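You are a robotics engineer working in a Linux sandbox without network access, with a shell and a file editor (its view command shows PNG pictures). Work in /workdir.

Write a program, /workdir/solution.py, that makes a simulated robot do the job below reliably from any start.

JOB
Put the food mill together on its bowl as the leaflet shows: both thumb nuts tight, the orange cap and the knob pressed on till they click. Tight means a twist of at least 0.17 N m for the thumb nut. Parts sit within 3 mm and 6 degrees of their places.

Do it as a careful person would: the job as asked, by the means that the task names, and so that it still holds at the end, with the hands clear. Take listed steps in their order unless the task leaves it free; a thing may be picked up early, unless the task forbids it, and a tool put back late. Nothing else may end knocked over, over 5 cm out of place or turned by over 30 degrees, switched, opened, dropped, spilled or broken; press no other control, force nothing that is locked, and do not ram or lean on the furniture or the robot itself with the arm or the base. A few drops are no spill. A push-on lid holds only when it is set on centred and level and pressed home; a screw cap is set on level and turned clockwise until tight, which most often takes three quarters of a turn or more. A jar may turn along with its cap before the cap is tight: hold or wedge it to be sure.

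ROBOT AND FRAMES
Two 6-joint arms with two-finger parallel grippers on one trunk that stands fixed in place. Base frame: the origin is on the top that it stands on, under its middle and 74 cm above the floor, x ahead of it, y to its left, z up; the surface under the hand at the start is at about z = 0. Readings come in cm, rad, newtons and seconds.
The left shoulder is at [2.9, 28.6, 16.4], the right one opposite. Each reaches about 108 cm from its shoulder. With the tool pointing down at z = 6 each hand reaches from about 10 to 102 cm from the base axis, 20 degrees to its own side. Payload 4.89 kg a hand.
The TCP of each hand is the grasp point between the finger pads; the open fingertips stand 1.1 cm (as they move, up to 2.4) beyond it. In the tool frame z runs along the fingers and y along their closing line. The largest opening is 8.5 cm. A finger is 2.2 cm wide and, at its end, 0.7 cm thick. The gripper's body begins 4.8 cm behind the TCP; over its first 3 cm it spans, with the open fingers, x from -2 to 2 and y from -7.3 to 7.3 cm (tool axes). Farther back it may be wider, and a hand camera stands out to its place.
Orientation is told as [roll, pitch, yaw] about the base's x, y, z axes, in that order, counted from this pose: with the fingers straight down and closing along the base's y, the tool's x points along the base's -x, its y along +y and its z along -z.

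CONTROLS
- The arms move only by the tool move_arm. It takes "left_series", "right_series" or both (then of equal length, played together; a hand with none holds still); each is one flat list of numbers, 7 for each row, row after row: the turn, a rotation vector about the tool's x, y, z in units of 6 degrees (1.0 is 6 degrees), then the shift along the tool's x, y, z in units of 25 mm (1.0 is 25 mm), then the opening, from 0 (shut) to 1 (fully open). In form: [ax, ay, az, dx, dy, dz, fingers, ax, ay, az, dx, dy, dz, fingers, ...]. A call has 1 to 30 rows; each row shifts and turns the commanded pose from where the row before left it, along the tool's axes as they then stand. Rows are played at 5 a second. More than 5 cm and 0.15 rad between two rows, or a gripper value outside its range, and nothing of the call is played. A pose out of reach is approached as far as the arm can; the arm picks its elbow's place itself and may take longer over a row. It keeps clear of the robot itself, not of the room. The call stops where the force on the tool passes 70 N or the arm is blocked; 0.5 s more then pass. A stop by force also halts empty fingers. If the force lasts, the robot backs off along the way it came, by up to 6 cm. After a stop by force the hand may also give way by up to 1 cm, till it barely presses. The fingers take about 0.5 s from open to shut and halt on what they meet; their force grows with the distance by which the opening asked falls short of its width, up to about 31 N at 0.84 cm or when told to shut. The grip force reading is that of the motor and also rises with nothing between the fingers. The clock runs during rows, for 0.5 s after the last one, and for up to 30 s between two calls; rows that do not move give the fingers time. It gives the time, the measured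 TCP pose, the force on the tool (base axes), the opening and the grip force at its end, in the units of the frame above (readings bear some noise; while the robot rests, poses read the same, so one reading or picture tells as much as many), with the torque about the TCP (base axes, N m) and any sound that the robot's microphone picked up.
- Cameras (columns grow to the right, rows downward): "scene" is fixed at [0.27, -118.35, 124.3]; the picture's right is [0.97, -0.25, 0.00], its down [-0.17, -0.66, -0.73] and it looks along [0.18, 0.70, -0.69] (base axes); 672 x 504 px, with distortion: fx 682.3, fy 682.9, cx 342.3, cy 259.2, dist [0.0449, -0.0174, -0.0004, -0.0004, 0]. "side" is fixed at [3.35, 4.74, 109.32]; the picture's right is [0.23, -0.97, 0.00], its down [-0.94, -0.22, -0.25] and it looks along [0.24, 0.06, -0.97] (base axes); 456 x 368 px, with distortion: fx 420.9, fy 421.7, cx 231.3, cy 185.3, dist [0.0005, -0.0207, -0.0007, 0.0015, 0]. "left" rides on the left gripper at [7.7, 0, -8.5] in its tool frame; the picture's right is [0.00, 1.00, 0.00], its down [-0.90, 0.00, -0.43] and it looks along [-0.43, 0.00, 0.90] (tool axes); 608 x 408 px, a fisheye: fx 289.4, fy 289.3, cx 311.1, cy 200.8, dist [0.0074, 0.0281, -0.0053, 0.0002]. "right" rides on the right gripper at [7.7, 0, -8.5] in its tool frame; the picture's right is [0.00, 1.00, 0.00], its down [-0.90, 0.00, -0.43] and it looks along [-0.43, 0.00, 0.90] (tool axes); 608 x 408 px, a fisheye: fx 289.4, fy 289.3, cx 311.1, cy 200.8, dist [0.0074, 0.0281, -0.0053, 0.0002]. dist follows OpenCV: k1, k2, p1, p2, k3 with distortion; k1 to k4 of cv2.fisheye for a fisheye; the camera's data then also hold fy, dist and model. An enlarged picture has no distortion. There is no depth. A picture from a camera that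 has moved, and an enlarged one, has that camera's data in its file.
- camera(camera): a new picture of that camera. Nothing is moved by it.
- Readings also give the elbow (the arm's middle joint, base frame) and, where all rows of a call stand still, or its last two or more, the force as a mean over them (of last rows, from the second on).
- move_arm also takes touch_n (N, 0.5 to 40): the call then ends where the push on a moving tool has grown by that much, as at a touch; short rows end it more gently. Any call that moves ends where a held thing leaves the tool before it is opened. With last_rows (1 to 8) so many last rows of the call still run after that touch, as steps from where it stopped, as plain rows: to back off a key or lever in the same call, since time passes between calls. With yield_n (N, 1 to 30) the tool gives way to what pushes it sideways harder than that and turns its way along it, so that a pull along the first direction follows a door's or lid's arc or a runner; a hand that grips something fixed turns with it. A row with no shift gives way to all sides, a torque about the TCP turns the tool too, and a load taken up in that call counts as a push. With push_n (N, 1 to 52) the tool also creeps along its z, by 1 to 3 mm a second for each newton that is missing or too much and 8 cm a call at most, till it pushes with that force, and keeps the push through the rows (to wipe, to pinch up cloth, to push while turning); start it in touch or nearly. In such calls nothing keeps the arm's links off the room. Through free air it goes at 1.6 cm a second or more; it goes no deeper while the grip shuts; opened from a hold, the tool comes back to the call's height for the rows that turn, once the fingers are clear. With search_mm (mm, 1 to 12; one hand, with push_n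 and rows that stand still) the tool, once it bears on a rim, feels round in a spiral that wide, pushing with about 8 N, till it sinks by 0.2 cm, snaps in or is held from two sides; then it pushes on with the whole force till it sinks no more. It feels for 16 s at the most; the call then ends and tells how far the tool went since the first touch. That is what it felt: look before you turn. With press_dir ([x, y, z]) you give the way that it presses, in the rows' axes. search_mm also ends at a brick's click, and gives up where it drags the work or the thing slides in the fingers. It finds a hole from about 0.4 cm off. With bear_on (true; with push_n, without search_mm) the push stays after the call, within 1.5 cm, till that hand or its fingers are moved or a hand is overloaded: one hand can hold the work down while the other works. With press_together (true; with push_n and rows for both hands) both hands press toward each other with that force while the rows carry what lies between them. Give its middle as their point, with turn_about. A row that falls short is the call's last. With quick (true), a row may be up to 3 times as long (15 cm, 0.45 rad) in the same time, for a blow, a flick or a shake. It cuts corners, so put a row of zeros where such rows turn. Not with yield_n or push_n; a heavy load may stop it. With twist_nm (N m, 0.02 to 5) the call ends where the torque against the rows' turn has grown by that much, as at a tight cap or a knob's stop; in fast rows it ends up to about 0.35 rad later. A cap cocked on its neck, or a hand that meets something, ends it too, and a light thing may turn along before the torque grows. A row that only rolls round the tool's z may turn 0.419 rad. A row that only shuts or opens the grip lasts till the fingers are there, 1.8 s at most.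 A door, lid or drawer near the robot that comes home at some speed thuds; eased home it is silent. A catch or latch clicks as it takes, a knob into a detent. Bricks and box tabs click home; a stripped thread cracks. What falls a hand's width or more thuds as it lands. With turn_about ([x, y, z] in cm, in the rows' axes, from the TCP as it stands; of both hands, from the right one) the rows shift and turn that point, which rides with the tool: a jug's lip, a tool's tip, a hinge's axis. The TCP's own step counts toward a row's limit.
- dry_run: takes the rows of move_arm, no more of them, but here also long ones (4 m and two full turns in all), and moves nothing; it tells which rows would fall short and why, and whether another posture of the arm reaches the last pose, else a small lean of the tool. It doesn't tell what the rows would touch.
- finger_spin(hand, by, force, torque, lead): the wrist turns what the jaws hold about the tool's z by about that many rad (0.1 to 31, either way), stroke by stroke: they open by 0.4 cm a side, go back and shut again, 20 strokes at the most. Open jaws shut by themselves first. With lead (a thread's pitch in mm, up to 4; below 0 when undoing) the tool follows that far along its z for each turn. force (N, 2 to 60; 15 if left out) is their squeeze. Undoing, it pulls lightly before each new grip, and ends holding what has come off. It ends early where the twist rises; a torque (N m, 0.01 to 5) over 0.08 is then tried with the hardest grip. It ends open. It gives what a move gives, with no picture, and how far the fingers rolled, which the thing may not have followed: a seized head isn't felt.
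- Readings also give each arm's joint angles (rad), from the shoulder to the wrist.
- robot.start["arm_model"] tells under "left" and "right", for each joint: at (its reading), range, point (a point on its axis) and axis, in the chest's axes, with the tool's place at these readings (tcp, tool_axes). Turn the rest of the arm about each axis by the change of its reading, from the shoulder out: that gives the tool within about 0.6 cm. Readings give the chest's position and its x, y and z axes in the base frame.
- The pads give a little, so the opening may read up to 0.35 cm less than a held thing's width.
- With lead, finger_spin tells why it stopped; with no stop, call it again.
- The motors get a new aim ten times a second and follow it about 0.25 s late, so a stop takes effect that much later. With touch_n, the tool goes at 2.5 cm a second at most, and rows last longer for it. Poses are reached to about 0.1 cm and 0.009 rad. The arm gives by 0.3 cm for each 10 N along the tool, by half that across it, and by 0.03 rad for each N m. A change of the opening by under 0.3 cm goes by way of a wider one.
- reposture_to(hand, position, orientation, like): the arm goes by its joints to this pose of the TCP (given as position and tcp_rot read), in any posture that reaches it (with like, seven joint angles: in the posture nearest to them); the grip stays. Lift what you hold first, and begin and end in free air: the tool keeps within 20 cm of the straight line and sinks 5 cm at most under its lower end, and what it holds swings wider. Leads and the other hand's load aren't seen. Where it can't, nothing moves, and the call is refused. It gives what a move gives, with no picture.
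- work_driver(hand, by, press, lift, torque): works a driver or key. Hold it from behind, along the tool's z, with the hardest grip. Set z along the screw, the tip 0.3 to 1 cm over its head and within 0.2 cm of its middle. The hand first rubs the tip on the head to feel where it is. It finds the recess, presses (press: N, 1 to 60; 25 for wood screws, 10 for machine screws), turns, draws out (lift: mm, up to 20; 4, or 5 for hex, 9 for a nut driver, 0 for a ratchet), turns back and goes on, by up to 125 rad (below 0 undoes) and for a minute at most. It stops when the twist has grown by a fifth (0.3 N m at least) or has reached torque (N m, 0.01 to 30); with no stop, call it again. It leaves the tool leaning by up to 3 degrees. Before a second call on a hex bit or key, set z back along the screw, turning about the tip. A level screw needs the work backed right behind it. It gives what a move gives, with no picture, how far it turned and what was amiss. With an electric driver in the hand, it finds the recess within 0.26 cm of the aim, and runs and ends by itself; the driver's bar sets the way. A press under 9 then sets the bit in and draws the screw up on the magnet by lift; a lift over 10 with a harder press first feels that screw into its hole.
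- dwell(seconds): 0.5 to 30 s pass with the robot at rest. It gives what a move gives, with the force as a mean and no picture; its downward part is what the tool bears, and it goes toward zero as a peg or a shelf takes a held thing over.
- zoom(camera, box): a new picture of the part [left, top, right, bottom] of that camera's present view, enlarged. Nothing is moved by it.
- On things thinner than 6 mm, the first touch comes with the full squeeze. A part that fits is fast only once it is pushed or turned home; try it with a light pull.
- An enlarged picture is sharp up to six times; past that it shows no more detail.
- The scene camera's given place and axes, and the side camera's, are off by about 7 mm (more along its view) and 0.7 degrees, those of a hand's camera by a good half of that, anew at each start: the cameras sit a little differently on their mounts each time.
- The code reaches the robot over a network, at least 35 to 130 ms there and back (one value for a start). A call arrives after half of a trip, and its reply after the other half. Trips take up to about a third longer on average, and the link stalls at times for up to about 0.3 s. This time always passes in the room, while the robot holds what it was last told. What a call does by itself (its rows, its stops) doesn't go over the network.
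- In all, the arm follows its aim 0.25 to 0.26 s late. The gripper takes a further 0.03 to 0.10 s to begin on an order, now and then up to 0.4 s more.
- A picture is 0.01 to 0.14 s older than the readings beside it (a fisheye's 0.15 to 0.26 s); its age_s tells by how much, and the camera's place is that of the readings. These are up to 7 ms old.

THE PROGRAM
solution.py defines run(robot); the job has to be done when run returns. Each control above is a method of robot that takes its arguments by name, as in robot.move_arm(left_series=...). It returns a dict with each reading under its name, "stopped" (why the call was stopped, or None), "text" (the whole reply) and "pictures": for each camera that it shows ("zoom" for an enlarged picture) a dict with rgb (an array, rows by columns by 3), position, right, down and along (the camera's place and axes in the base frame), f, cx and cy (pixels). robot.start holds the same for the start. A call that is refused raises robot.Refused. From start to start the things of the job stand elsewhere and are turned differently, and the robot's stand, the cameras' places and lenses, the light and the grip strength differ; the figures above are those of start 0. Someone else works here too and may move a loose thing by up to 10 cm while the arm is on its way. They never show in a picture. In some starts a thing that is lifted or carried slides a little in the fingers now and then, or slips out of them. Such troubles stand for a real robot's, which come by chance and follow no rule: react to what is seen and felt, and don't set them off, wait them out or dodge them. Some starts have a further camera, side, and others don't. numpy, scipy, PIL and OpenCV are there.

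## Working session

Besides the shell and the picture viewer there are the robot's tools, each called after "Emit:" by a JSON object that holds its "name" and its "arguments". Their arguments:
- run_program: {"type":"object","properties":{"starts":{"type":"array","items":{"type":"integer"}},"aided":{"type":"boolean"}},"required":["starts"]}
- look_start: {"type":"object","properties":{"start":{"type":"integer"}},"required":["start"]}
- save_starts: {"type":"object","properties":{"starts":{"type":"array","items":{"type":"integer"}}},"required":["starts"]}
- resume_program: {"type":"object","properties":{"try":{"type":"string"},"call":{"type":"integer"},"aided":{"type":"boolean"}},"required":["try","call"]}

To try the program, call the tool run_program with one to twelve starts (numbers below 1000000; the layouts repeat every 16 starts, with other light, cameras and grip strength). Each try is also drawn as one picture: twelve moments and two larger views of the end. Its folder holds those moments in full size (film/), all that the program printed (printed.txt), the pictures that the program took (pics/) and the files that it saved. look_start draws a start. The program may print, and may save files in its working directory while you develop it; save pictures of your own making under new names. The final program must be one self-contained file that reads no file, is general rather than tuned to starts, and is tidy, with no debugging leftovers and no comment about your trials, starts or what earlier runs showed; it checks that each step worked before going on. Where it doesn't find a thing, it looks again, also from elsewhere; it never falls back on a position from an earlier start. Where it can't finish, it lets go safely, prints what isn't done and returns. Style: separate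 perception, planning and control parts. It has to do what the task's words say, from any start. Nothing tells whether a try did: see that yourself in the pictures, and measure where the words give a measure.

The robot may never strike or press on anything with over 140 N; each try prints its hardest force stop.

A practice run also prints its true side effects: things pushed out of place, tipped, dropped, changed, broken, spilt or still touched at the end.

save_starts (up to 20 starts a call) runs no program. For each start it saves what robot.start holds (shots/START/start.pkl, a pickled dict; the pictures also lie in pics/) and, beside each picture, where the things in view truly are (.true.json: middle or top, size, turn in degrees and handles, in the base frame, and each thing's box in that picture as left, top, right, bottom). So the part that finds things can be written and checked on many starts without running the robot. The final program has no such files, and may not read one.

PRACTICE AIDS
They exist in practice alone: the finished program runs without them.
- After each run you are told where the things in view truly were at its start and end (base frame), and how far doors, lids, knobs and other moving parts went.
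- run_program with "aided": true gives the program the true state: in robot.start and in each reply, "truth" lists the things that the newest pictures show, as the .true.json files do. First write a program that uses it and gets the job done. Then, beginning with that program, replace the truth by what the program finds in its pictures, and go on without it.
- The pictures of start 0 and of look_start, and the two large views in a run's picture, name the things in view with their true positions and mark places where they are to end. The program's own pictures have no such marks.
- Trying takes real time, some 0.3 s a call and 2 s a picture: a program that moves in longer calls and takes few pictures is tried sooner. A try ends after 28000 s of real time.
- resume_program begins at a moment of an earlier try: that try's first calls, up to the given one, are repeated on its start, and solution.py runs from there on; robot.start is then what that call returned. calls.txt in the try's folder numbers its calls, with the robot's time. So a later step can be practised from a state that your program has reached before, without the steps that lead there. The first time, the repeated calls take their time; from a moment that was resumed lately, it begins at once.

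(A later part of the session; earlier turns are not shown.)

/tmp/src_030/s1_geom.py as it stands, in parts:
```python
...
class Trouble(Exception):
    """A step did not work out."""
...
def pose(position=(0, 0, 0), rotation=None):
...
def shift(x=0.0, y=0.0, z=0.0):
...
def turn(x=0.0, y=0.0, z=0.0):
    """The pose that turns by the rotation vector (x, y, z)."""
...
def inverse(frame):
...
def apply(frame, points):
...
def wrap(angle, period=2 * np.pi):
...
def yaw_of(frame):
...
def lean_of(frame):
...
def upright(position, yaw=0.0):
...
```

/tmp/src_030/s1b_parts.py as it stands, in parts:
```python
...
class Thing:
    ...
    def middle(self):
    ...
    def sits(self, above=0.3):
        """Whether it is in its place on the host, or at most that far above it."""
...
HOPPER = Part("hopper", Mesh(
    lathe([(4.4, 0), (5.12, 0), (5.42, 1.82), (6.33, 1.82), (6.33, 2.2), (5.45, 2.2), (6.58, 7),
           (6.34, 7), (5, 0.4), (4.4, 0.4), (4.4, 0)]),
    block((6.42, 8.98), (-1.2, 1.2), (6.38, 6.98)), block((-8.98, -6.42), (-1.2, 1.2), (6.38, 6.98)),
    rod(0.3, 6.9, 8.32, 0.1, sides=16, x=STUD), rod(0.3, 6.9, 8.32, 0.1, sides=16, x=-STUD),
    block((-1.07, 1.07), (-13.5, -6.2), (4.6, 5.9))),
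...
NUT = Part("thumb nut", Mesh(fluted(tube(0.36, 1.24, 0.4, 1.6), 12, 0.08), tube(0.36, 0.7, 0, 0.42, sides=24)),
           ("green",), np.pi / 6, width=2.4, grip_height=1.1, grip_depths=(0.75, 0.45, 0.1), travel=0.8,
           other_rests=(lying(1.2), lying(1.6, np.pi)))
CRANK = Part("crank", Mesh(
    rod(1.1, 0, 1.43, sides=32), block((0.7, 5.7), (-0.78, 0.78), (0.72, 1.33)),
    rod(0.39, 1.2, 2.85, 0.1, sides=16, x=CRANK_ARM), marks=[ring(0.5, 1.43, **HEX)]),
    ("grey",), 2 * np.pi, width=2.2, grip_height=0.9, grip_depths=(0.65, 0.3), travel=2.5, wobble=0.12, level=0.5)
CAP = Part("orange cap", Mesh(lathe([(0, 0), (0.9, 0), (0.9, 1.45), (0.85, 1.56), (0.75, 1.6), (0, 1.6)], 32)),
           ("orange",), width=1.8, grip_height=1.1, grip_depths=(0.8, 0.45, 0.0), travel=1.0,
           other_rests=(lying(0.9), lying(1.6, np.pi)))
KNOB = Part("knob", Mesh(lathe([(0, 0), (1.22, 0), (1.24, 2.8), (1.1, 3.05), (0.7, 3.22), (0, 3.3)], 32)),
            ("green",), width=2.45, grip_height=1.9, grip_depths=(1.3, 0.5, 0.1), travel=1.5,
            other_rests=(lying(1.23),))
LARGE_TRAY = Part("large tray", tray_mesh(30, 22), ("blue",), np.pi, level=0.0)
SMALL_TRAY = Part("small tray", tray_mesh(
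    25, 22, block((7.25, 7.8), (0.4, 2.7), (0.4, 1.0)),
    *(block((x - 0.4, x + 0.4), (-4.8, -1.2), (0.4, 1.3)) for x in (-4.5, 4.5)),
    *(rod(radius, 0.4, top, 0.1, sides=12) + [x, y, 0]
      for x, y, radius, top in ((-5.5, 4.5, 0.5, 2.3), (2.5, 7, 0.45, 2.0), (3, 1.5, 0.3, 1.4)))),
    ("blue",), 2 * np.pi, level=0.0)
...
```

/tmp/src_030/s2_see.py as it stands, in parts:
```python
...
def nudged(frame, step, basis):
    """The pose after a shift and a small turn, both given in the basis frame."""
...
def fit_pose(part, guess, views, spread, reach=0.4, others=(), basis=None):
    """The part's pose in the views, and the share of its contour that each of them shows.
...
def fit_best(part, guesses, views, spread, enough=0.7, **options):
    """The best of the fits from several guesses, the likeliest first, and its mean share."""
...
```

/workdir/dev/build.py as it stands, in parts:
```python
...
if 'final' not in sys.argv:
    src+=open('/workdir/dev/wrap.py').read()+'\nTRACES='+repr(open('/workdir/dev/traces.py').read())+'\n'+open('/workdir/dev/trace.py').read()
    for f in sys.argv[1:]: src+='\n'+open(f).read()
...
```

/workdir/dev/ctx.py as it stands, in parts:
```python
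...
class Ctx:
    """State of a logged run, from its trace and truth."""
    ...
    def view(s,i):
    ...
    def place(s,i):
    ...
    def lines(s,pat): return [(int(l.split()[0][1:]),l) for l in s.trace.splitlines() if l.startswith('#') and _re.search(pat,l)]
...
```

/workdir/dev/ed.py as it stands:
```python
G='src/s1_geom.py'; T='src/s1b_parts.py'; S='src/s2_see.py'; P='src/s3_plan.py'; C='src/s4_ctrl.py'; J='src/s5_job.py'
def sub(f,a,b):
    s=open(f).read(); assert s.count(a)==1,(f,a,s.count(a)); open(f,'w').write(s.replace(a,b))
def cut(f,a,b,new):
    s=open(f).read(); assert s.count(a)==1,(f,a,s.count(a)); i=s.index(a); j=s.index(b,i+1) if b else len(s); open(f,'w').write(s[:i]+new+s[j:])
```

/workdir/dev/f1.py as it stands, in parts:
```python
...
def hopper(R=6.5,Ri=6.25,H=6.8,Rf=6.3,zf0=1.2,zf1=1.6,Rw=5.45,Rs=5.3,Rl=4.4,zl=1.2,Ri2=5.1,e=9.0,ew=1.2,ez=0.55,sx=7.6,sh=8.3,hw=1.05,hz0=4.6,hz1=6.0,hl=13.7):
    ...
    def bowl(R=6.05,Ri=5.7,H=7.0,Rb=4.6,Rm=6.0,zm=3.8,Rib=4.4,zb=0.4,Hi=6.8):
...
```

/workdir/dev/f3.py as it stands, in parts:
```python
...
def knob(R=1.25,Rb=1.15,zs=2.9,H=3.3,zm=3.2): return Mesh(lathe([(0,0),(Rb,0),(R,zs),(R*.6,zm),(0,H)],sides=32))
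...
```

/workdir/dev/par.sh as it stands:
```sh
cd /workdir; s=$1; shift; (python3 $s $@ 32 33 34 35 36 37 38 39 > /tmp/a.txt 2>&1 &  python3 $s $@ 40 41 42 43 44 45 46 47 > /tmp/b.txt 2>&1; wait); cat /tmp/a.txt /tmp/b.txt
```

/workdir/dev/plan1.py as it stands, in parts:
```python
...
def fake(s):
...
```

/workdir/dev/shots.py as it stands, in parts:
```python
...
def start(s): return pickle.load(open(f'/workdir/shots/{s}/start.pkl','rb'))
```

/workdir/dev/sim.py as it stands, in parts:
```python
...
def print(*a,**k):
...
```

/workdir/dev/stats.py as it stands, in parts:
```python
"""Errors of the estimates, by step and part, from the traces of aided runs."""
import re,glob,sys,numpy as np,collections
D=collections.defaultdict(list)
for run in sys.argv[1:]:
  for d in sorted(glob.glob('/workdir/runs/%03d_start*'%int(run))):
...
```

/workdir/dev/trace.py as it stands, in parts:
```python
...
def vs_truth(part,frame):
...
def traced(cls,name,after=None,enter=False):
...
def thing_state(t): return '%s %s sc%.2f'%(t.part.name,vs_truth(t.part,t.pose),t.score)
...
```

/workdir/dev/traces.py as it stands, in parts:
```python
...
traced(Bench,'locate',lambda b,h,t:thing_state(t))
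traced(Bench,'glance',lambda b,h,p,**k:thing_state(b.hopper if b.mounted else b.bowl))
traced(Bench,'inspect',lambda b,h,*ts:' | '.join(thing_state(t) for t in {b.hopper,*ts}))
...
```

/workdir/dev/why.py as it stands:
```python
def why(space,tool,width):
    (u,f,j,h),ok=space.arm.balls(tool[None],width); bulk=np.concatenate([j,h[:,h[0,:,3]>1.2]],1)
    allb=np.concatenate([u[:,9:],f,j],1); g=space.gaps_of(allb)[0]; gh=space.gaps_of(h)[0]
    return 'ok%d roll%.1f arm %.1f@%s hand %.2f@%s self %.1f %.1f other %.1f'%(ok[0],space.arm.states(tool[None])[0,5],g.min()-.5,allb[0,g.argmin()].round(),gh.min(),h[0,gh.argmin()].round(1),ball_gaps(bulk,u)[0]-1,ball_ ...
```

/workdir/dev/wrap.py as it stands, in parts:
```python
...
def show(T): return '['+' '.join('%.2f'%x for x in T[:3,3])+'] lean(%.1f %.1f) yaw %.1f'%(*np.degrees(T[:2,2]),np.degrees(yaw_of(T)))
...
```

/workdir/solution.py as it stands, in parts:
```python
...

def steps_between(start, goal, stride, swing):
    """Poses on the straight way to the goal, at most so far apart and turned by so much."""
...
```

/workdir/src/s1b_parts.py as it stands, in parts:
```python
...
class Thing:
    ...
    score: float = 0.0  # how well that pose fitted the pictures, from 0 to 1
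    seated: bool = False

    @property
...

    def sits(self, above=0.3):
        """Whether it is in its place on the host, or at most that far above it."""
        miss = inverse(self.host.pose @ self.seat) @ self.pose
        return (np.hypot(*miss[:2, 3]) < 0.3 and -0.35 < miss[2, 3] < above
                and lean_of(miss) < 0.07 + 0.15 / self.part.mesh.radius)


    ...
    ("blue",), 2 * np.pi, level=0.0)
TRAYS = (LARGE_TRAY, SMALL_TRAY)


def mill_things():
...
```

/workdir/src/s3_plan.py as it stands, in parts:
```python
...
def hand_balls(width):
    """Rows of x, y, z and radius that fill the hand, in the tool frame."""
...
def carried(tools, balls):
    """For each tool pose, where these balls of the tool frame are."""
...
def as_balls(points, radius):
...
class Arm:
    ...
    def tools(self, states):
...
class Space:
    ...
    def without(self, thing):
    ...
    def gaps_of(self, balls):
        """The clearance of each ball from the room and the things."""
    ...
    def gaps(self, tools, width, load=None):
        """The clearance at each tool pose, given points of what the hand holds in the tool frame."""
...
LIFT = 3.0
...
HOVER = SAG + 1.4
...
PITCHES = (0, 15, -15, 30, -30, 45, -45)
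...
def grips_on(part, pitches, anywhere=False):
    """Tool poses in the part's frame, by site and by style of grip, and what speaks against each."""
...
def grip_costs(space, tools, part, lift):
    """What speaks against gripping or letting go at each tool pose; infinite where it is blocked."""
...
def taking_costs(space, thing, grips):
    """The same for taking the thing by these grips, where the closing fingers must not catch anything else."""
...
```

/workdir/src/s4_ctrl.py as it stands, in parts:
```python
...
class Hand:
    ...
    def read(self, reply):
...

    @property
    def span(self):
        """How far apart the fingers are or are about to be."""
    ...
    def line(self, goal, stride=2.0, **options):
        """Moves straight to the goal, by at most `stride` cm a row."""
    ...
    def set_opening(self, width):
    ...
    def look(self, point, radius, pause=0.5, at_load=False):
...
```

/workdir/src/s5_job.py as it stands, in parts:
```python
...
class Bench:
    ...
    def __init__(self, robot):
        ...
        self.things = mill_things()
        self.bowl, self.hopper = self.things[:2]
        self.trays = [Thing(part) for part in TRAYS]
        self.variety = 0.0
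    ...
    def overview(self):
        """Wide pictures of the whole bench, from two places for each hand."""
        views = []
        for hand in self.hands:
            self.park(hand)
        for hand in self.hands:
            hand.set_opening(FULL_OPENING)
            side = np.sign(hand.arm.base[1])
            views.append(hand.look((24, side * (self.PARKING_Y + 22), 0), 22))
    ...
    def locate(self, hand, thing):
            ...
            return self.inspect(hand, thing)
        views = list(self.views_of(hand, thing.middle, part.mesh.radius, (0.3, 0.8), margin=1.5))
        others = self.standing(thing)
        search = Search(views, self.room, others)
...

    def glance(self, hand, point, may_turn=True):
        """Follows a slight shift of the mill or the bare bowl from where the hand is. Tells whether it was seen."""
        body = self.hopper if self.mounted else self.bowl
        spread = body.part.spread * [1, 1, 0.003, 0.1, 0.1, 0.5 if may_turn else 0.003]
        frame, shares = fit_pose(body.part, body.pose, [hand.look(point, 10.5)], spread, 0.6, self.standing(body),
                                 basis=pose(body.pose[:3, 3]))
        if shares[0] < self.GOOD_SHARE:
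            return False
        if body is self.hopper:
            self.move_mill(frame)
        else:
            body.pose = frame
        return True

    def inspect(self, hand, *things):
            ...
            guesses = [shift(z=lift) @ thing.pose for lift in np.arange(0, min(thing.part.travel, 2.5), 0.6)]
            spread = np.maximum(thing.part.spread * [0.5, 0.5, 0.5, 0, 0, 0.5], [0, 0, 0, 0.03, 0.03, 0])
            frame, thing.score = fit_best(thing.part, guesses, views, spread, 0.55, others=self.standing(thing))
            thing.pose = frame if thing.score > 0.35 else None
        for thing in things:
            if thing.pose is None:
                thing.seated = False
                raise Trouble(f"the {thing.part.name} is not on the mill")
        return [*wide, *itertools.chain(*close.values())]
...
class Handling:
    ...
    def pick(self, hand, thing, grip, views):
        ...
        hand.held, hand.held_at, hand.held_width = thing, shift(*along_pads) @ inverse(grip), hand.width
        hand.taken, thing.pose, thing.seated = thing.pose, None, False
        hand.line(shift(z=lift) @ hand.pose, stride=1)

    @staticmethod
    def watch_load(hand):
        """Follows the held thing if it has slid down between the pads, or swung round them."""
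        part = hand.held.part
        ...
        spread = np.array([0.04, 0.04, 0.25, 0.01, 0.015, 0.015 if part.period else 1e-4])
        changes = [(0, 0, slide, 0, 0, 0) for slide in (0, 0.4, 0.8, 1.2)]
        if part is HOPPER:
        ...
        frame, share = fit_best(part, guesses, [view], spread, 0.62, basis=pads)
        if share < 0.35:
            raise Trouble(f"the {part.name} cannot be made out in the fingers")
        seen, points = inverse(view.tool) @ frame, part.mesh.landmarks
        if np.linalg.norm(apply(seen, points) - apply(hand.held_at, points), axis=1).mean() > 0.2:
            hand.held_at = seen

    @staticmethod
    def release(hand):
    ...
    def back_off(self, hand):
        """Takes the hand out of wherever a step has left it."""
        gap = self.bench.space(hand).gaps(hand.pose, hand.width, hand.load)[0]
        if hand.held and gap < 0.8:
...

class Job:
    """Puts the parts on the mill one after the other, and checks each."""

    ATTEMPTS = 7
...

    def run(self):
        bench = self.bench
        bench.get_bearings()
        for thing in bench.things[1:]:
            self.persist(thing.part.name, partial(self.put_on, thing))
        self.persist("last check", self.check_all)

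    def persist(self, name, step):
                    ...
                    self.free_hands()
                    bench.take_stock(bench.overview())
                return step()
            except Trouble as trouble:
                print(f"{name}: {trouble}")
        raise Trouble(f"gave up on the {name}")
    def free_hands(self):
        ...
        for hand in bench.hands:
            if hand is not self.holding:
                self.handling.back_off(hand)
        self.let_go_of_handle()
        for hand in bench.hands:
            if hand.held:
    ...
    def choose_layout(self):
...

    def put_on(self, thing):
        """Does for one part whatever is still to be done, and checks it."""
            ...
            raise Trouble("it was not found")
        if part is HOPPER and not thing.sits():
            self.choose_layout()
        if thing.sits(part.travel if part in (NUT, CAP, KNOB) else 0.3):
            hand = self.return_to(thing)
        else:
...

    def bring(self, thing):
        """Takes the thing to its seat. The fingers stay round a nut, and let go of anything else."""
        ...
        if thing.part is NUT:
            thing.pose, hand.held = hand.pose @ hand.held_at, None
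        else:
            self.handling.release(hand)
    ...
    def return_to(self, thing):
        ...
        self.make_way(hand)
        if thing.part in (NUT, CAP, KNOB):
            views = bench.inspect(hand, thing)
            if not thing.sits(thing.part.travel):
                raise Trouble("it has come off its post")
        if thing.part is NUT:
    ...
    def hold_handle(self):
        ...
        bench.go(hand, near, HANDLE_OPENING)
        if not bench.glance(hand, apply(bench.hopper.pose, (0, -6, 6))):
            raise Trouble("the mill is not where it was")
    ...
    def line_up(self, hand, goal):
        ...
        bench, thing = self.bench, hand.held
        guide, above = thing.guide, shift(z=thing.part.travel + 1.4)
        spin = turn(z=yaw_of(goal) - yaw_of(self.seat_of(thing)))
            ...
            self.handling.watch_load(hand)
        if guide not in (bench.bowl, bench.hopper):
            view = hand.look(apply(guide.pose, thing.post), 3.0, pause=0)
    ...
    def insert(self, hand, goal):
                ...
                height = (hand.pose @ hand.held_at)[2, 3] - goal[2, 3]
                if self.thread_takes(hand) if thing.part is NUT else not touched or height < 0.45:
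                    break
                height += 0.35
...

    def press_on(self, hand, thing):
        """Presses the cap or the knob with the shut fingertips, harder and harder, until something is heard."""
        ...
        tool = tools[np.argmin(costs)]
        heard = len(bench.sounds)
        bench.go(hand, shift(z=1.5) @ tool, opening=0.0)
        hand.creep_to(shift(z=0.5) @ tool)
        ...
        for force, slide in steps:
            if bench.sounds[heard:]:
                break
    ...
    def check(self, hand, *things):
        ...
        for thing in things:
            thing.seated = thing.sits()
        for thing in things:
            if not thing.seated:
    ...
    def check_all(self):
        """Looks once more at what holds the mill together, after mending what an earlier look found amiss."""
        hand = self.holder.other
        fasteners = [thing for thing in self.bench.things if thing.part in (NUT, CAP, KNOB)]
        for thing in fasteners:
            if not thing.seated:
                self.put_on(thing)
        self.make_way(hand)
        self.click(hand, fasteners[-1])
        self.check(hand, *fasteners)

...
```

```bash
cd /workdir; export OMP_NUM_THREADS=1; grep -H -E "check\(.*(crank|cap|knob)|inspect\(.*(crank|cap|knob)" runs/030_start4[89]/trace.txt runs/030_start5[01]/trace.txt | cut -c10-420 | sed -E 's/hopper \[[^|]*(\||$)//' | cut -c1-250 | head -40
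```

```text
start48/trace.txt:#470 t1038 inspect(right,crank) -> .  crank [27.51 8.95 12.78] lean(-3.0 0.0) yaw 158.4 err[0.09 -0.00 -0.01] dyaw -0.6 tilt 3.0 sc0.68
start48/trace.txt:#470 t1038 check(right,crank) -> None d[-0.043 -0.157 -0.049] r[-1.18 2.81 -0.69]
start48/trace.txt:#539 t1132 inspect(right,orange cap) -> .  orange cap [27.50 8.87 14.31] lean(-1.2 -0.3) yaw 23.8 err[-0.01 -0.04 -0.09] dyaw -0.0 tilt 0.0 sc0.86
start48/trace.txt:#539 t1132 check(right,orange cap) -> None d[-0.093 0.072 0.095] r[2.34 -0.41 -134.48]
start48/trace.txt:#580 t1185 inspect(right,knob) -> . knob [23.23 10.57 13.91] lean(-4.6 1.6) yaw -21.1 err[-0.00 0.02 -0.05] dyaw -0.0 tilt 4.0 sc0.73 | 
start48/trace.txt:#580 t1185 check(right,knob) -> None d[-0.049 0.022 0.023] r[-3.12 1.48 -179.45]
start48/trace.txt:#594 t1193 inspect(right,thumb nut,thumb nut,orange cap,knob) -> . knob [23.23 10.58 13.90] lean(-5.2 1.0) yaw -21.1 err[-0.02 0.01 -0.05] dyaw 0.0 tilt 4.0 sc0.69 | thumb nut [34.71 6.05 12.74] lean(-0.3 1.4) yaw 170.8 err[0.01 -0.
start48/trace.txt:#594 t1193 check(right,thumb nut,thumb nut,orange cap,knob) -> None d[-0.016 0.011 -0.056] r[1.53 1.15 5.58] | d[-0.048 -0.010 -0.058] r[1.26 0.70 11.80] | d[-0.136 0.013 0.122] r[0.77 0.00 -134.49] | d[-0.057 -0.006 0.020] r[-3.68 
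start49/trace.txt:#404 t914 inspect(right,crank) -> . crank [22.65 7.13 12.83] lean(-2.4 2.1) yaw 162.1 err[0.01 -0.01 0.04] dyaw 0.1 tilt 3.0 sc0.71 | 
start49/trace.txt:#404 t914 check(right,crank) -> None d[-0.048 -0.018 -0.005] r[1.26 2.83 0.90]
start49/trace.txt:#479 t1029 inspect(right,orange cap) -> .  orange cap [22.78 7.20 14.25] lean(1.2 -0.9) yaw -139.6 err[-0.01 -0.02 -0.06] dyaw 0.0 tilt 1.0 sc0.92
start49/trace.txt:#479 t1029 check(right,orange cap) -> None d[-0.024 0.007 -0.015] r[-3.73 -3.02 58.04]
start49/trace.txt:#632 t1257 inspect(right,knob) -> . knob [18.49 8.87 14.09] lean(-2.6 -0.7) yaw 25.0 err[0.01 -0.05 0.04] dyaw 0.0 tilt 2.0 sc0.73 | 
start49/trace.txt:#632 t1257 check(right,knob) -> None d[-0.050 -0.232 0.170] r[-0.57 -3.54 -136.92]
start49/trace.txt:#646 t1265 inspect(right,thumb nut,thumb nut,orange cap,knob) -> . knob [18.44 8.91 14.05] lean(-1.7 -0.4) yaw 25.3 err[-0.01 -0.01 -0.01] dyaw -0.0 tilt 2.0 sc0.72 | thumb nut [29.95 4.53 12.76] lean(0.8 0.3) yaw 153.8 err[0.06 0.0
start49/trace.txt:#646 t1265 check(right,thumb nut,thumb nut,orange cap,knob) -> None d[0.038 -0.016 -0.072] r[1.42 1.02 12.92] | d[0.044 0.058 -0.037] r[0.56 -0.66 -6.71] | d[-0.009 0.025 -0.028] r[-4.00 -2.35 58.08] | d[0.036 -0.253 0.126] r[0.62 -
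start50/trace.txt:#420 t964 inspect(left,crank) -> . crank [30.45 14.90 12.88] lean(2.4 -2.0) yaw -20.1 err[-0.04 0.07 0.08] dyaw -0.1 tilt 3.0 sc0.64 | 
start50/trace.txt:#420 t964 check(left,crank) -> None d[-0.021 0.035 -0.021] r[1.01 2.99 -0.20]
start50/trace.txt:#462 t1021 inspect(right,orange cap) -> .  orange cap [30.43 14.88 14.29] lean(0.4 -0.9) yaw 55.1 err[0.04 0.07 -0.11] dyaw -0.0 tilt 0.0 sc0.84
start50/trace.txt:#462 t1021 check(right,orange cap) -> None d[-0.099 0.053 -0.021] r[-1.77 -1.65 75.07]
start50/trace.txt:#497 t1067 inspect(right,knob) -> . knob [34.70 13.21 13.96] lean(2.7 -1.9) yaw 39.8 err[0.07 0.05 -0.09] dyaw -0.0 tilt 3.0 sc0.81 | 
start50/trace.txt:#497 t1067 check(right,knob) -> None d[-0.105 0.009 -0.015] r[-0.13 0.36 60.10]
start50/trace.txt:#512 t1082 inspect(left,thumb nut,thumb nut,orange cap,knob) -> . knob [34.69 13.10 13.97] lean(2.5 -0.4) yaw 40.1 err[0.06 -0.01 -0.08] dyaw 0.0 tilt 3.0 sc0.77 | thumb nut [23.26 17.53 12.75] lean(-1.6 0.2) yaw -25.7 err[0.04 0.03
start50/trace.txt:#512 t1082 check(left,thumb nut,thumb nut,orange cap,knob) -> None d[0.006 -0.081 -0.069] r[-0.26 0.38 -9.66] | d[0.011 0.004 -0.053] r[0.45 -1.57 -5.96] | d[-0.153 0.024 -0.009] r[-1.98 -2.08 75.08] | d[-0.032 -0.207 0.003] r[-1.67
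start51/trace.txt:#418 t952 inspect(right,crank) -> .  crank [27.72 8.25 12.86] lean(-3.1 2.3) yaw 159.2 err[0.10 -0.07 0.04] dyaw 0.2 tilt 3.0 sc0.69
start51/trace.txt:#418 t952 check(right,crank) -> None d[-0.150 -0.041 0.020] r[0.75 3.52 1.48]
start51/trace.txt:#459 t1009 inspect(right,orange cap) -> .  orange cap [27.64 8.33 14.34] lean(-1.3 -0.0) yaw 67.6 err[0.02 0.03 -0.06] dyaw 0.0 tilt 0.0 sc0.83
start51/trace.txt:#459 t1009 check(right,orange cap) -> None d[-0.034 -0.024 0.050] r[0.73 -3.12 -91.17]
start51/trace.txt:#500 t1065 inspect(right,knob) -> . knob [23.31 9.63 13.89] lean(-5.0 1.2) yaw 8.0 err[0.06 -0.03 -0.06] dyaw -0.0 tilt 4.0 sc0.71 | 
start51/trace.txt:#500 t1065 ! check(right,knob) the knob does not sit in its place
start51/trace.txt:#534 t1110 inspect(left,knob) -> . knob [23.32 9.64 13.88] lean(-5.1 1.1) yaw 7.5 err[0.07 -0.03 -0.07] dyaw 0.0 tilt 4.0 sc0.69 | 
```

```bash
cd /workdir; export OMP_NUM_THREADS=1; cat > dev/q.py <<'E'
exec(open('/workdir/dev/ctx.py').read())
for s in (48,49,50,51,52,53,54,57,58,59):
    c=Ctx(30,s); out=[]
    for n,l in c.lines(r' inspect\(\w+,(orange cap|knob)\)')[:2]:
        c.place(n); b=c.b; vs=[c.view(i) for i in c.zooms if i<=n][-4::2]
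        crank=b.things[-3]; true=crank.pose.copy()
        if 'cap' in l[:40]: b.things[-1].pose=None
        for off in (0.15,-0.5):
            t0=time.time(); start=true@turn(z=off); basis=pose(start[:3,3])
            guesses=[nudged(start,[0,0,0,0,0,y],basis) for y in sorted(np.arange(-.75,.8,.15),key=abs)]
            f,sh=fit_best(CRANK,guesses,vs,[.1,.1,.1,.03,.03,.1],.6,others=b.standing(crank),basis=basis)
            al=[fit_pose(CRANK,g,vs,[.1,.1,.1,.03,.03,.1],others=b.standing(crank),basis=basis) for g in guesses]
            wrong=max([x[1].mean() for x in al if abs(wrap(yaw_of(x[0])-yaw_of(true)))>.06]+[0])
            out.append('%.1f s%.2f w%.2f'%(np.degrees(wrap(yaw_of(f)-yaw_of(true))),sh,wrong))
    print(s,' | '.join(out))
E
python3 dev/q.py
```

```text
48 -0.2 s0.70 w0.50 | -0.2 s0.70 w0.51 | -0.5 s0.54 w0.47 | -8.8 s0.49 w0.51
49 -0.2 s0.71 w0.53 | -0.2 s0.71 w0.46 | 2.1 s0.61 w0.48 | 1.9 s0.61 w0.41
50 -0.0 s0.64 w0.44 | -0.1 s0.64 w0.41 | 0.5 s0.66 w0.51 | 0.1 s0.66 w0.49
51 0.2 s0.68 w0.43 | -0.0 s0.67 w0.47 | 5.1 s0.52 w0.54 | -7.6 s0.56 w0.56
52 0.2 s0.71 w0.53 | 0.0 s0.70 w0.56 | -2.0 s0.72 w0.59 | -2.7 s0.70 w0.61
53 0.1 s0.64 w0.41 | -2.6 s0.56 w0.46 | -1.5 s0.59 w0.44 | -2.3 s0.64 w0.41
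54 -1.6 s0.65 w0.44 | -2.0 s0.66 w0.47 | -1.3 s0.64 w0.49 | -2.2 s0.67 w0.53
57 0.7 s0.63 w0.50 | 0.6 s0.64 w0.46 | -0.2 s0.68 w0.54 | -0.9 s0.65 w0.48
58 -0.6 s0.72 w0.52 | -0.7 s0.73 w0.45 | -4.3 s0.59 w0.62 | -5.5 s0.62 w0.62
59 0.5 s0.69 w0.46 | 0.5 s0.68 w0.58 | -2.2 s0.69 w0.53 | -2.6 s0.70 w0.50
```

```bash
cd /workdir; cat > /tmp/e.py <<'E'
exec(open('/workdir/dev/ed.py').read())
sub(G,"import re\n","import re\nfrom contextlib import suppress\n")
sub(G,'''def steps_between(''','''def swung(frame, pivot, angle):
    """The pose after a turn about the upright axis through the pivot."""
    return upright(pivot, angle) @ shift(*-pivot) @ frame


def steps_between(''')
sub(T if 'seated: bool' in open(T).read() else G,'''    seated: bool = False
''','''    fast: bool = False  # whether its thread has taken or it has clicked
    seated: bool = False  # whether it is done and checked
''')
f=T if 'def sits' in open(T).read() else G
sub(f,'''        return (np.hypot(*miss[:2, 3]) < 0.3 and -0.35 < miss[2, 3] < above
                and lean_of(miss) < 0.07 + 0.15 / self.part.mesh.radius)
''','''        slack = 1.8 if self.fast else 1.0  # what is fast cannot be far off, so a miss is more likely misread
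        return (np.hypot(*miss[:2, 3]) < 0.3 * slack and -0.35 * slack < miss[2, 3] < above
                and lean_of(miss) < (0.07 + 0.15 / self.part.mesh.radius) * slack)
''')
sub(J,'''        self.bowl, self.hopper = self.things[:2]
''','''        self.bowl, self.hopper, *_, self.crank, self.cap, self.knob = self.things
''')
sub(J,'''        views = list(self.views_of(hand, thing.middle, part.mesh.radius, (0.3, 0.8), margin=1.5))
        others''','''        views = []
        for view in self.views_of(hand, thing.middle, part.mesh.radius, (0.3, 0.8), margin=1.5):
            if not views:
                self.follow_trays(hand, thing)
            views.append(view)
        others''')
sub(J,'''    def glance(self, hand, point, may_turn=True):
        """Follows a slight shift of the mill or the bare bowl from where the hand is. Tells whether it was seen."""
        body = self.hopper if self.mounted else self.bowl
        spread = body.part.spread * [1, 1, 0.003, 0.1, 0.1, 0.5 if may_turn else 0.003]
        frame, shares = fit_pose(body.part, body.pose, [hand.look(point, 10.5)], spread, 0.6, self.standing(body),
                                 basis=pose(body.pose[:3, 3]))
        if shares[0] < self.GOOD_SHARE:
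            return False
        if body is self.hopper:
            self.move_mill(frame)
        else:
            body.pose = frame
        return True
''','''    def follow_trays(self, hand, thing):
        """Measures again a tray whose rim or fittings are close to the thing."""
        for tray in self.standing(*self.things):
            cloud = apply(tray.pose, tray.part.mesh.cloud)
            if np.linalg.norm(cloud[cloud[:, 2] > 1] - thing.middle, axis=1).min() < 4:
                frame, share = self.refit(tray, hand.look(thing.middle, 16, pause=0), turning=0.01)
                if share > self.GOOD_SHARE:
                    tray.pose = frame

    def refit(self, thing, view, turning):
        """The thing's pose in this picture if it has only slid and turned a little, and how well that fits."""
        frame, shares = fit_pose(thing.part, thing.pose, [view], [0.5, 0.5, 1e-3, 1e-3, 1e-3, max(turning, 3e-4)],
                                 0.6, self.standing(thing), basis=pose(thing.pose[:3, 3]))
        return frame, shares[0]

    def bowl_is_there(self, hand):
        frame, share = self.refit(self.bowl, hand.look(self.bowl.middle, 10.5), turning=0)
        return share > 0.35 and np.linalg.norm(frame[:3, 3] - self.bowl.pose[:3, 3]) < 0.7

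    def glance(self, hand, spot, may_turn=True):
        """Follows a slight shift of the mill by a look at that spot of it. Tells whether it was seen."""
        frame, share = self.refit(self.hopper, hand.look(apply(self.hopper.pose, spot), 10.5), 0.05 * may_turn)
        if share > self.GOOD_SHARE:
            self.move_mill(frame)
        return share > self.GOOD_SHARE

    def follow_crank(self, views):
        """Takes note of which way the crank points, since it turns freely."""
        crank = self.crank
        hub = crank.pose[:3, 3]
        if self.on_mill(self.knob):
            x, y, _ = apply(inverse(crank.pose), self.knob.pose[:3, 3])
            crank.pose = swung(crank.pose, hub, np.arctan2(y, x))
            return
        guesses = [swung(crank.pose, hub, angle) for angle in sorted(np.linspace(-1.5, 1.5, 21), key=abs)]
        frame, share = fit_best(CRANK, guesses, views, [0.1, 0.1, 0.1, 0.03, 0.03, 0.1], 0.6,
                                others=self.standing(crank), basis=pose(hub))
        if share > 0.55 and abs(wrap(yaw_of(frame) - yaw_of(crank.pose))) > 0.03:
            crank.pose = swung(crank.pose, hub, yaw_of(frame) - yaw_of(crank.pose))
''')
sub(J,'''            spread = np.maximum(thing.part.spread * [0.5''','''            if thing is self.knob:
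                guesses += [swung(thing.pose, self.crank.pose[:3, 3], angle) for angle in (0.15, -0.15, 0.3, -0.3)]
            spread = np.maximum(thing.part.spread * [0.5''')
sub(J,'''        for thing in things:
            if thing.pose is None:
                thing.seated = False
''','''        if self.crank.seated:
            self.follow_crank(wide)
        for thing in things:
            if thing.pose is None:
                thing.seated = False
''')
# handling
sub(J,'''        hand.taken, thing.pose, thing.seated = thing.pose, None, False
        hand.line(shift(z=lift) @ hand.pose, stride=1)
''','''        hand.taken, thing.pose, thing.fast, thing.seated = thing.pose, None, False, False
        hand.line(shift(z=lift) @ hand.pose, stride=1)
        if self.watch_load(hand):
            sunk = hand.taken[2, 3] + lift - (hand.pose @ hand.held_at)[2, 3]
            if sunk > 0.3:
                hand.line(shift(z=sunk) @ hand.pose, stride=1)
''')
sub(J,'''        """Follows the held thing if it has slid down between the pads, or swung round them."""''','''        """Follows the held thing if it has slid between the pads or swung round them. Tells whether it was seen."""''')
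sub(J,"for slide in (0, 0.4, 0.8, 1.2)]","for slide in np.arange(0, min(1.2 * part.mesh.radius, 3), 0.4)]")
sub(J,'''        if share < 0.35:
            raise Trouble(f"the {part.name} cannot be made out in the fingers")
        seen, points = inverse(view.tool) @ frame, part.mesh.landmarks
        if np.linalg.norm(apply(seen, points) - apply(hand.held_at, points), axis=1).mean() > 0.2:
            hand.held_at = seen
''','''        seen, points = inverse(view.tool) @ frame, part.mesh.landmarks
        if share > 0.35 and np.linalg.norm(apply(seen, points) - apply(hand.held_at, points), axis=1).mean() > 0.2:
            hand.held_at = seen
        return share > 0.35
''')
cut(J,'''        gap = self.bench.space(hand).gaps(hand.pose, hand.width, hand.load)[0]''','''

class Job''','''        balls = np.concatenate([hand_balls(hand.width), as_balls(hand.load, 0.2)])
        if self.bench.space(hand).gaps_of(carried(hand.pose[None], balls)).min() > 0.8:
            return
        if hand.held:
            hand.line(shift(z=hand.held.part.travel + HOVER) @ hand.pose, stride=0.6, touch_n=10)
        else:
            if hand.width > 0.2:
                hand.set_opening(max(hand.opening, hand.width + 1.2))
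            hand.line(hand.pose @ shift(z=-5), touch_n=10)
''')
sub(J,'''            self.persist(thing.part.name, partial(self.put_on, thing))
''','''            self.persist(thing.part.name, partial(self.build_up_to, thing))
''')
sub(J,'''                    bench.take_stock(bench.overview())
''','''                    bench.take_stock(bench.overview())
                    if bench.hopper.seated:
                        bench.inspect(self.holder.other)
''')
sub(J,'''            if hand is not self.holding:
                self.handling.back_off(hand)
''','''            if hand is not self.holding:
                with suppress(Trouble):
                    self.handling.back_off(hand)
''')
sub(J,'''    def put_on(self, thing):''','''    def build_up_to(self, last):
        """Puts on, in their order, all parts up to this one that are not in their places."""
        parts = self.bench.things[1:self.bench.things.index(last) + 1]
        while pending := [thing for thing in parts if not thing.seated]:
            self.put_on(pending[0])

    def put_on(self, thing):''')
sub(J,'''        if part is HOPPER and not thing.sits():
            self.choose_layout()
        if thing.sits(part.travel if part in (NUT, CAP, KNOB) else 0.3):
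''','''        if part is HOPPER and not thing.sits():
            self.prepare_bowl()
        if thing.sits(part.travel if part in FASTENERS else 0.3) or thing.fast and thing.raised:
''')
sub(J,'''    def bring(self, thing):''','''    def prepare_bowl(self):
        """Measures the bowl while the hands are still free, and chooses how the mill is to stand on it."""
        bench = self.bench
        if not bench.mounted:
            hand = bench.left if bench.bowl.middle[1] > 0 else bench.right
            self.make_way(hand)
            bench.locate(hand, bench.bowl)
            bench.bowl.pose = upright([*bench.bowl.middle[:2], 0])
        self.choose_layout()

    def bring(self, thing):''')
sub(J,"            thing.pose, hand.held = hand.pose @ hand.held_at, None\n","            thing.pose, thing.fast, hand.held = hand.pose @ hand.held_at, True, None\n")
sub(J,'''        if thing.part in (NUT, CAP, KNOB):
            views = bench.inspect(hand, thing)
            if not thing.sits(thing.part.travel):
                raise''','''        if thing.part in FASTENERS:
            views = bench.inspect(hand, thing)
            if not thing.sits(thing.part.travel):
                raise''')
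sub(J,"bench.glance(hand, apply(bench.hopper.pose, (0, -6, 6)))","bench.glance(hand, (0, -6, 6))")
cut(J,'''        guide, above = thing.guide''','''        if guide not in (bench.bowl, bench.hopper):''','''        guide = thing.guide
        spin = turn(z=yaw_of(goal) - yaw_of(self.seat_of(thing)))

        def hover():
            bench.go(hand, shift(z=thing.part.travel + HOVER) @ self.seat_of(thing) @ spin @ inverse(hand.held_at))
            if not self.handling.watch_load(hand):
                raise Trouble("it cannot be made out in the fingers")

        hover()
        if guide is bench.bowl:
            if not bench.bowl_is_there(hand):
                raise Trouble("the bowl is no longer where it was")
        elif not bench.glance(hand, (0, 0, 6), may_turn=not self.holding) and not self.holding:
            bench.inspect(hand)
            hover()
''')
sub(J,'''                if self.thread_takes(hand) if thing.part is NUT else not touched or height < 0.45:
''','''                through = height < max(0.45, 0 if touched else until + 0.3)
                if self.thread_takes(hand) if thing.part is NUT else through:
''')
cut(J,'''    @property
    def clicks''','''    def press_on''','''    def listen(self, thing):
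        """Takes in what was heard while working on the thing. A push on the knob can lever the cap off."""
        while self.bench.sounds:
            if self.bench.sounds.pop(0) == "snap":
                thing.fast = True
            else:
                self.bench.cap.fast = self.bench.cap.seated = False

    def click(self, hand, thing):
        """Makes the cap or the knob click, unless it already has."""
        self.listen(thing)
        for _ in range(2):
            if not thing.fast:
                self.press_on(hand, thing)
                self.listen(thing)
        if not thing.fast:
            raise Trouble("it does not click")

''')
sub(J,"        heard = len(bench.sounds)\n","")
sub(J,"            if bench.sounds[heard:]:","            if bench.sounds:")
cut(J,'''        """Looks once more at what holds''','''

def run(''','''        """Looks once more at what holds the mill together, after mending what an earlier look found amiss."""
        bench = self.bench
        self.build_up_to(bench.knob)
        self.make_way(self.holder.other)
        self.check(self.holder.other, *(thing for thing in bench.things if thing.part in FASTENERS))
        self.listen(bench.knob)
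        if not bench.cap.fast:
            raise Trouble("the cap has come off")
''')
sub(T,"TRAYS = (LARGE_TRAY, SMALL_TRAY)\n","TRAYS = (LARGE_TRAY, SMALL_TRAY)\nFASTENERS = (NUT, CAP, KNOB)\n")
E
python3 /tmp/e.py; grep -n "sounds" src/*.py
```

```text
src/s4_ctrl.py:10:    def __init__(self, robot, side, sounds):
src/s4_ctrl.py:11:        self.robot, self.side, self.sounds = robot, side, sounds
src/s4_ctrl.py:34:        self.sounds += re.findall("snap|pop", str(reply.get("heard")))
src/s5_job.py:14:        self.sounds = []
src/s5_job.py:15:        self.hands = self.left, self.right = [Hand(robot, side, self.sounds) for side in ("left", "right")]
src/s5_job.py:642:        while self.bench.sounds:
src/s5_job.py:643:            if self.bench.sounds.pop(0) == "snap":
src/s5_job.py:673:            if bench.sounds:
```

```bash
cd /workdir; export OMP_NUM_THREADS=1; cat > /tmp/e.py <<'E'
exec(open('/workdir/dev/ed.py').read())
sub(J,"            thing.seated = thing.sits()\n","            thing.seated = thing.sits(0.5 if thing.part in (CAP, KNOB) else 0.3)\n")
sub('dev/traces.py',"traced(Bench,'glance',lambda b,h,p,**k:thing_state(b.hopper if b.mounted else b.bowl))","""traced(Bench,'glance',lambda b,h,p,**k:thing_state(b.hopper))
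traced(Bench,'refit',lambda b,t,*a,**k:t.part.name+' was '+vs_truth(t.part,t.pose))
traced(Bench,'follow_trays',lambda b,*a:' | '.join(vs_truth(t.part,t.pose).split('yaw',1)[-1] for t in b.trays))
traced(Bench,'follow_crank',lambda b,*a:thing_state(b.crank))""")
E
python3 /tmp/e.py; time bash dev/par.sh dev/sim.py 1 0 0
```

```text
Still running in the background as job /tmp/bash_jobs.1000/55a054ddd727 (pid 5076).
```

```bash
cat /tmp/bash_jobs.1000/55a054ddd727/stdout /tmp/bash_jobs.1000/55a054ddd727/stderr
```

```text
== 0/1 calls 520 pics 145 rows 1905 cpu 64 left 160
  slow route 13
  slow route 4
  
== 1/1 calls 520 pics 144 rows 1945 cpu 43 left 160
  slow route 5
  
== 2/1 calls 509 pics 142 rows 1904 cpu 81 right -20
  slow route 9
  
== 3/1 calls 501 pics 142 rows 1788 cpu 37 left 160
  
== 4/1 calls 526 pics 143 rows 2067 cpu 98 right 0
  slow route 6
  slow route 9
  slow route 6
  
== 5/1 calls 499 pics 141 rows 1810 cpu 37 left 160
  
== 6/1 calls 518 pics 145 rows 1911 cpu 45 left 160
  
== 7/1 calls 499 pics 141 rows 1760 cpu 34 left 180
  
== 8/1 calls 545 pics 176 rows 2131 cpu 57 right 0
  P: thumb nut: it cannot be gripped
  P: thumb nut: it cannot be gripped
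  P: thumb nut: it cannot be gripped
  P: thumb nut: it cannot be gripped
  P: thumb nut: it cannot be gripped
  P: thumb nut: it cannot be gripped
  P: thumb nut: it cannot be gripped
  P: Stopped: gave up on the thumb nut.
  P: Not done: thumb nut, crank, orange cap, knob.
  
== 9/1 calls 494 pics 138 rows 1892 cpu 53 right 20
  P: thumb nut: it cannot be gripped
  P: thumb nut: it cannot be gripped
  _job.py", line 535, in take
    views = bench.locate(hand, thing)
  File "/workdir/src/s5_job.py", line 152, in locate
    self.follow_trays(hand, thing)
    ~~~~~~~~~~~~~~~~~^^^^^^^^^^^^^
  File "/workdir/src/s5_job.py", line 168, in follow_trays
    if np.li
  
== 10/1 calls 538 pics 149 rows 1961 cpu 40 left 160
  
== 11/1 calls 500 pics 142 rows 1869 cpu 69 left 160
  slow route 7
  
== 12/1 calls 569 pics 153 rows 2195 cpu 82 right -45
  HIT -0.5 ['run', 'get_bearings', 'line'] left ok1 roll-0.0 arm 2.5@[ 2. 28. 30.  5.] hand -0.50@[50.1 27.2 41.5  3.2] self 25.1 10.8 other 17.5
  
== 13/1 calls 546 pics 150 rows 2139 cpu 201 left 250
  slow route 9
  route: there is no clear way for the arm ['put_on', 'make_way', 'park'] ok1 roll-1.3 arm 2.5@[-7. 49. 30.  5.] hand 2.56@[ 4.4 10.7 12.9  0.4] self 6.1 4.4 other 6.8 -> ok1 roll0.4 arm 2.5@[ 2. 25. 26.  5.] hand 3.00@[27.8 39.9 28.4  0.4] self 13.9 8.3 other 1
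  slow route 29
  slow route 9
  slow route 8
  slow route 15
  slow route 9
  route: there is no clear way for the arm ['put_on', 'make_way', 'park'] ok1 roll-1.3 arm 2.5@[-7. 49. 30.  5.] hand 2.62@[ 4.4 10.8 13.   0.4] self 6.1 4.4 other 3.0 -> ok1 roll0.4 arm 2.5@[ 2. 25. 26.  5.] hand 3.00@[27.8 39.9 28.4  0.4] self 13.9 8.3 other 6
  slow route 25
  slow route 9
  slow route 8
  slow route 11
  
== 14/1 calls 501 pics 139 rows 1854 cpu 84 left 180
  slow route 11
  slow route 6
  
== 15/1 calls 548 pics 149 rows 2103 cpu 76 left 160
  

real	11m3.635s
user	17m52.377s
sys	0m21.716s
```

```bash
cd /workdir; export OMP_NUM_THREADS=1; cat > /tmp/e.py <<'E'
exec(open('/workdir/dev/ed.py').read())
sub(J,'''            cloud = apply(tray.pose, tray.part.mesh.cloud)
            if np.linalg.norm(cloud[cloud[:, 2] > 1] - thing.middle, axis=1).min() < 4:
''','''            cloud = tray.part.mesh.cloud
            if np.linalg.norm(apply(tray.pose, cloud[cloud[:, 2] > 1]) - thing.middle, axis=1).min() < 4:
''')
E
python3 /tmp/e.py; cat > dev/q.py <<'E'
__name__='x'
exec(open('/workdir/dev/plan1.py').read()); exec(open('/workdir/dev/why.py').read())
for s in (8,9,3):
    job=fake(s); b=job.bench
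    for t in b.things[6:8]:
        print(s,show(t.pose),apply(inverse(b.trays[1].pose),t.middle))
        for h in b.hands:
            sp=job.spaces(h,HOPPER)[0]; grips,st=grips_on(NUT,(0,)); tools=t.pose@grips
            c0=grip_costs(sp,tools,NUT,LIFT); c1=taking_costs(sp,t,grips)
            print(h.side,np.isfinite(c0).sum(0),np.isfinite(c1).sum(0),c0.min(0).round(),c1.min(0).round())
E
python3 dev/q.py
```

```text
8 [15.800 -13.100 0.000] lean(0.0 0.0) yaw 127.0 [  0.1 -17.2   0.8]
left [12 12 12] [12 12 12] [10. 11. 11.] [10. 11. 11.]
right [20 20 20] [20 20 20] [0. 0. 0.] [0. 0. 0.]
8 [45.300 -17.000 0.000] lean(0.0 0.0) yaw -124.0 [ 4.  12.3  0.8]
left [0 0 0] [0 0 0] [inf inf inf] [inf inf inf]
right [0 0 0] [0 0 0] [inf inf inf] [inf inf inf]
9 [33.700 -18.200 0.400] lean(0.0 0.0) yaw 24.0 [0.2 5.7 1.2]
left [0 0 0] [0 0 0] [inf inf inf] [inf inf inf]
right [14 14 14] [14 14 14] [2. 2. 2.] [2. 2. 2.]
9 [16.500 -1.700 0.000] lean(0.0 0.0) yaw 58.0 [-16.3 -11.5   0.8]
left [15 16 16] [15 16 16] [4. 4. 4.] [4. 4. 4.]
right [15 16 16] [15 16 16] [4. 4. 4.] [4. 4. 4.]
3 [12.700 -12.900 0.000] lean(0.0 0.0) yaw -19.0 [ -5.1 -25.3   0.8]
left [9 9 7] [9 9 7] [18. 18. 19.] [18. 18. 19.]
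right [18 18 18] [18 18 18] [0. 0. 0.] [0. 0. 0.]
3 [40.000 -9.300 0.400] lean(0.0 0.0) yaw -119.0 [-8.7  2.   1.2]
left [23 23 23] [23 23 23] [0. 0. 0.] [0. 0. 0.]
right [23 23 23] [23 23 23] [1. 1. 1.] [1. 1. 1.]
```

```bash
cd /workdir; export OMP_NUM_THREADS=1; cat > dev/q.py <<'E'
__name__='x'
exec(open('/workdir/dev/plan1.py').read()); exec(open('/workdir/dev/why.py').read())
for s,k in ((8,7),(9,6),(9,7)):
    job=fake(s); b=job.bench; t=b.things[k]
    print(s,show(t.pose),apply(inverse(b.trays[1].pose),t.middle),b.room.back,show(b.room.leaflet))
    for h in b.hands:
        sp=job.spaces(h,HOPPER)[0]; grips,st=grips_on(NUT,PITCHES,True); tools=t.pose@grips
        c0=grip_costs(sp,tools,NUT,LIFT); c1=taking_costs(sp,t,grips)
        print(h.side,np.isfinite(c0).sum(0),np.isfinite(c1).sum(0),sep='\n')
        if s==8 and h.side=='right':
            for i,j in zip(*np.nonzero(np.isfinite(c0))):
                around=sp.without(t); g=[around.gaps_of(carried(tools[i,j][None],hand_balls(2.4+p)))[0] for p in (0,1.7)]
                print(i,j,[(round(x.min(),2),x.argmin()) for x in g])
E
python3 dev/q.py | head -60; grep -E "pick|set_down|PRINT|fell" runs/030_start56/trace.txt | cut -c1-170 | sed -n 10,30p
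```

```text
8 [45.300 -17.000 0.000] lean(0.0 0.0) yaw -124.0 [ 4.  12.3  0.8] 69.0 [47.950 10.900 0.000] lean(0.0 0.0) yaw 0.0
left
[0 0 0 0 0 1 0 0 0 0 0 2 0 0 3 0 0 0 0 0 0]
[0 0 0 0 0 0 0 0 0 0 0 0 0 0 0 0 0 0 0 0 0]
right
[0 0 0 0 0 2 0 0 1 0 0 3 0 0 4 0 0 0 0 0 0]
[0 0 0 0 0 0 0 0 0 0 0 0 0 0 0 0 0 0 0 0 0]
0 5 [(np.float64(-0.28), np.int64(16)), (np.float64(0.17), np.int64(17))]
0 11 [(np.float64(-0.24), np.int64(16)), (np.float64(0.14), np.int64(17))]
1 11 [(np.float64(-0.3), np.int64(16)), (np.float64(0.28), np.int64(17))]
2 11 [(np.float64(-0.18), np.int64(17)), (np.float64(0.3), np.int64(16))]
3 14 [(np.float64(-0.23), np.int64(18)), (np.float64(0.12), np.int64(35))]
12 8 [(np.float64(-0.28), np.int64(2)), (np.float64(0.17), np.int64(1))]
12 14 [(np.float64(-0.24), np.int64(2)), (np.float64(0.14), np.int64(1))]
13 14 [(np.float64(-0.3), np.int64(2)), (np.float64(0.28), np.int64(1))]
14 14 [(np.float64(-0.18), np.int64(1)), (np.float64(0.3), np.int64(2))]
16 5 [(np.float64(-0.35), np.int64(0)), (np.float64(0.17), np.int64(36))]
9 [33.700 -18.200 0.400] lean(0.0 0.0) yaw 24.0 [0.2 5.7 1.2] 64.0 [42.756 2.763 0.000] lean(0.0 0.0) yaw 2.0
left
[0 0 0 6 6 6 7 7 7 6 7 7 7 8 8 0 3 3 0 0 1]
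[0 0 0 6 6 6 7 7 7 0 7 7 0 8 8 0 3 3 0 0 1]
right
[14 14 14 11 11 10 11 11 10 11 12 11 11 12 11  0  6  6  0  3  4]
[14 14 14 11 11 10 11 11 10  0 12 11  0 12 11  0  6  6  0  3  4]
9 [16.500 -1.700 0.000] lean(0.0 0.0) yaw 58.0 [-16.3 -11.5   0.8] 64.0 [42.756 2.763 0.000] lean(0.0 0.0) yaw 2.0
left
[15 16 16 13 13 13  9 11 11  9  9  9  4  5  5  0  2  2  0  0  0]
[15 16 16 13 13 13  9 11 11  0  9  9  0  5  5  0  2  2  0  0  0]
right
[15 16 16 13 13 13 10 12 12  8  8  8  6  6  6  0  4  4  0  0  0]
[15 16 16 13 13 13 10 12 12  0  8  8  0  6  6  0  4  4  0  0  0]
#143 t277 PRINT sieve disc: the left arm was stopped: stopped in row 2 (left hand): the held thing left the tool; the commanded pose is now the measured one
#174 t337 > pick(left,sieve disc,[-0.00 0.00 3.10] lean(0.0 0.0) yaw 180.0,.)
#182 t351 pick(left,sieve disc,[-0.00 0.00 3.10] lean(0.0 0.0) yaw 180.0,.) -> None w1.20 held [28.95 32.47 3.40] lean(-0.1 0.1) yaw -0.2 err[0.04 -0.02 -0.05] dyaw -0.0 
#208 t394 > pick(right,paddle,[0.06 0.22 6.27] lean(-3.8 -14.3) yaw -105.0,.)
#216 t411 pick(right,paddle,[0.06 0.22 6.27] lean(-3.8 -14.3) yaw -105.0,.) -> None w1.07 held [40.53 -7.48 3.54] lean(-0.1 -0.1) yaw 177.0 err[0.07 -0.05 2.42] dyaw 1.0 
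#232 t434 PRINT paddle: it has slid too far in the fingers
#236 t443 > set_down(right)
#240 t454 set_down(right) -> None 
#272 t519 > pick(right,paddle,[-0.16 0.16 6.27] lean(10.5 -10.5) yaw -45.0,.)
#280 t535 pick(right,paddle,[-0.16 0.16 6.27] lean(10.5 -10.5) yaw -45.0,.) -> None w1.01 held [11.97 -23.91 3.02] lean(0.1 -0.1) yaw -0.9 err[0.03 0.00 0.00] dyaw 0.1 ti
#307 t572 > pick(right,sleeve,[-0.18 -0.31 3.63] lean(7.4 12.8) yaw -120.0,.)
#315 t583 pick(right,sleeve,[-0.18 -0.31 3.63] lean(7.4 12.8) yaw -120.0,.) -> None w1.82 held [42.46 6.36 3.01] lean(-0.1 -0.0) yaw 0.4 err[-0.04 -0.04 -0.04] dyaw 0.0 t
#342 t622 > pick(left,bridge bar,[0.00 -0.00 1.94] lean(-0.0 0.0) yaw -0.0,.)
#350 t633 pick(left,bridge bar,[0.00 -0.00 1.94] lean(-0.0 0.0) yaw -0.0,.) -> None w2.42 held [29.98 -12.93 4.14] lean(0.3 0.1) yaw 90.1 err[-0.02 -0.03 -0.06] dyaw 0.1 
#391 t691 > pick(left,thumb nut,[0.00 0.00 2.69] lean(-0.0 -0.0) yaw 15.0,.)
#399 t704 pick(left,thumb nut,[0.00 0.00 2.69] lean(-0.0 -0.0) yaw 15.0,.) -> None w2.34 held [15.79 -13.07 2.81] lean(-0.4 -0.1) yaw 14.0 err[-0.01 0.03 -0.09] dyaw 7.0 
#439 t918 > pick(right,thumb nut,[-0.25 -0.91 2.74] lean(7.4 27.7) yaw -105.0,.)
#445 t926 ! pick(right,thumb nut,[-0.25 -0.91 2.74] lean(7.4 27.7) yaw -105.0,.) the fingers met something on the way to the thumb nut
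#445 t926 PRINT thumb nut: the fingers met something on the way to the thumb nut
#479 t982 > pick(right,thumb nut,[-0.49 0.00 2.93] lean(14.8 0.0) yaw 180.0,.)
#487 t994 pick(right,thumb nut,[-0.49 0.00 2.93] lean(14.8 0.0) yaw 180.0,.) -> None w2.38 held [45.27 -17.16 2.90] lean(-0.3 -0.1) yaw 3.0 err[-0.03 0.04 -0.00] dyaw 8.0
```

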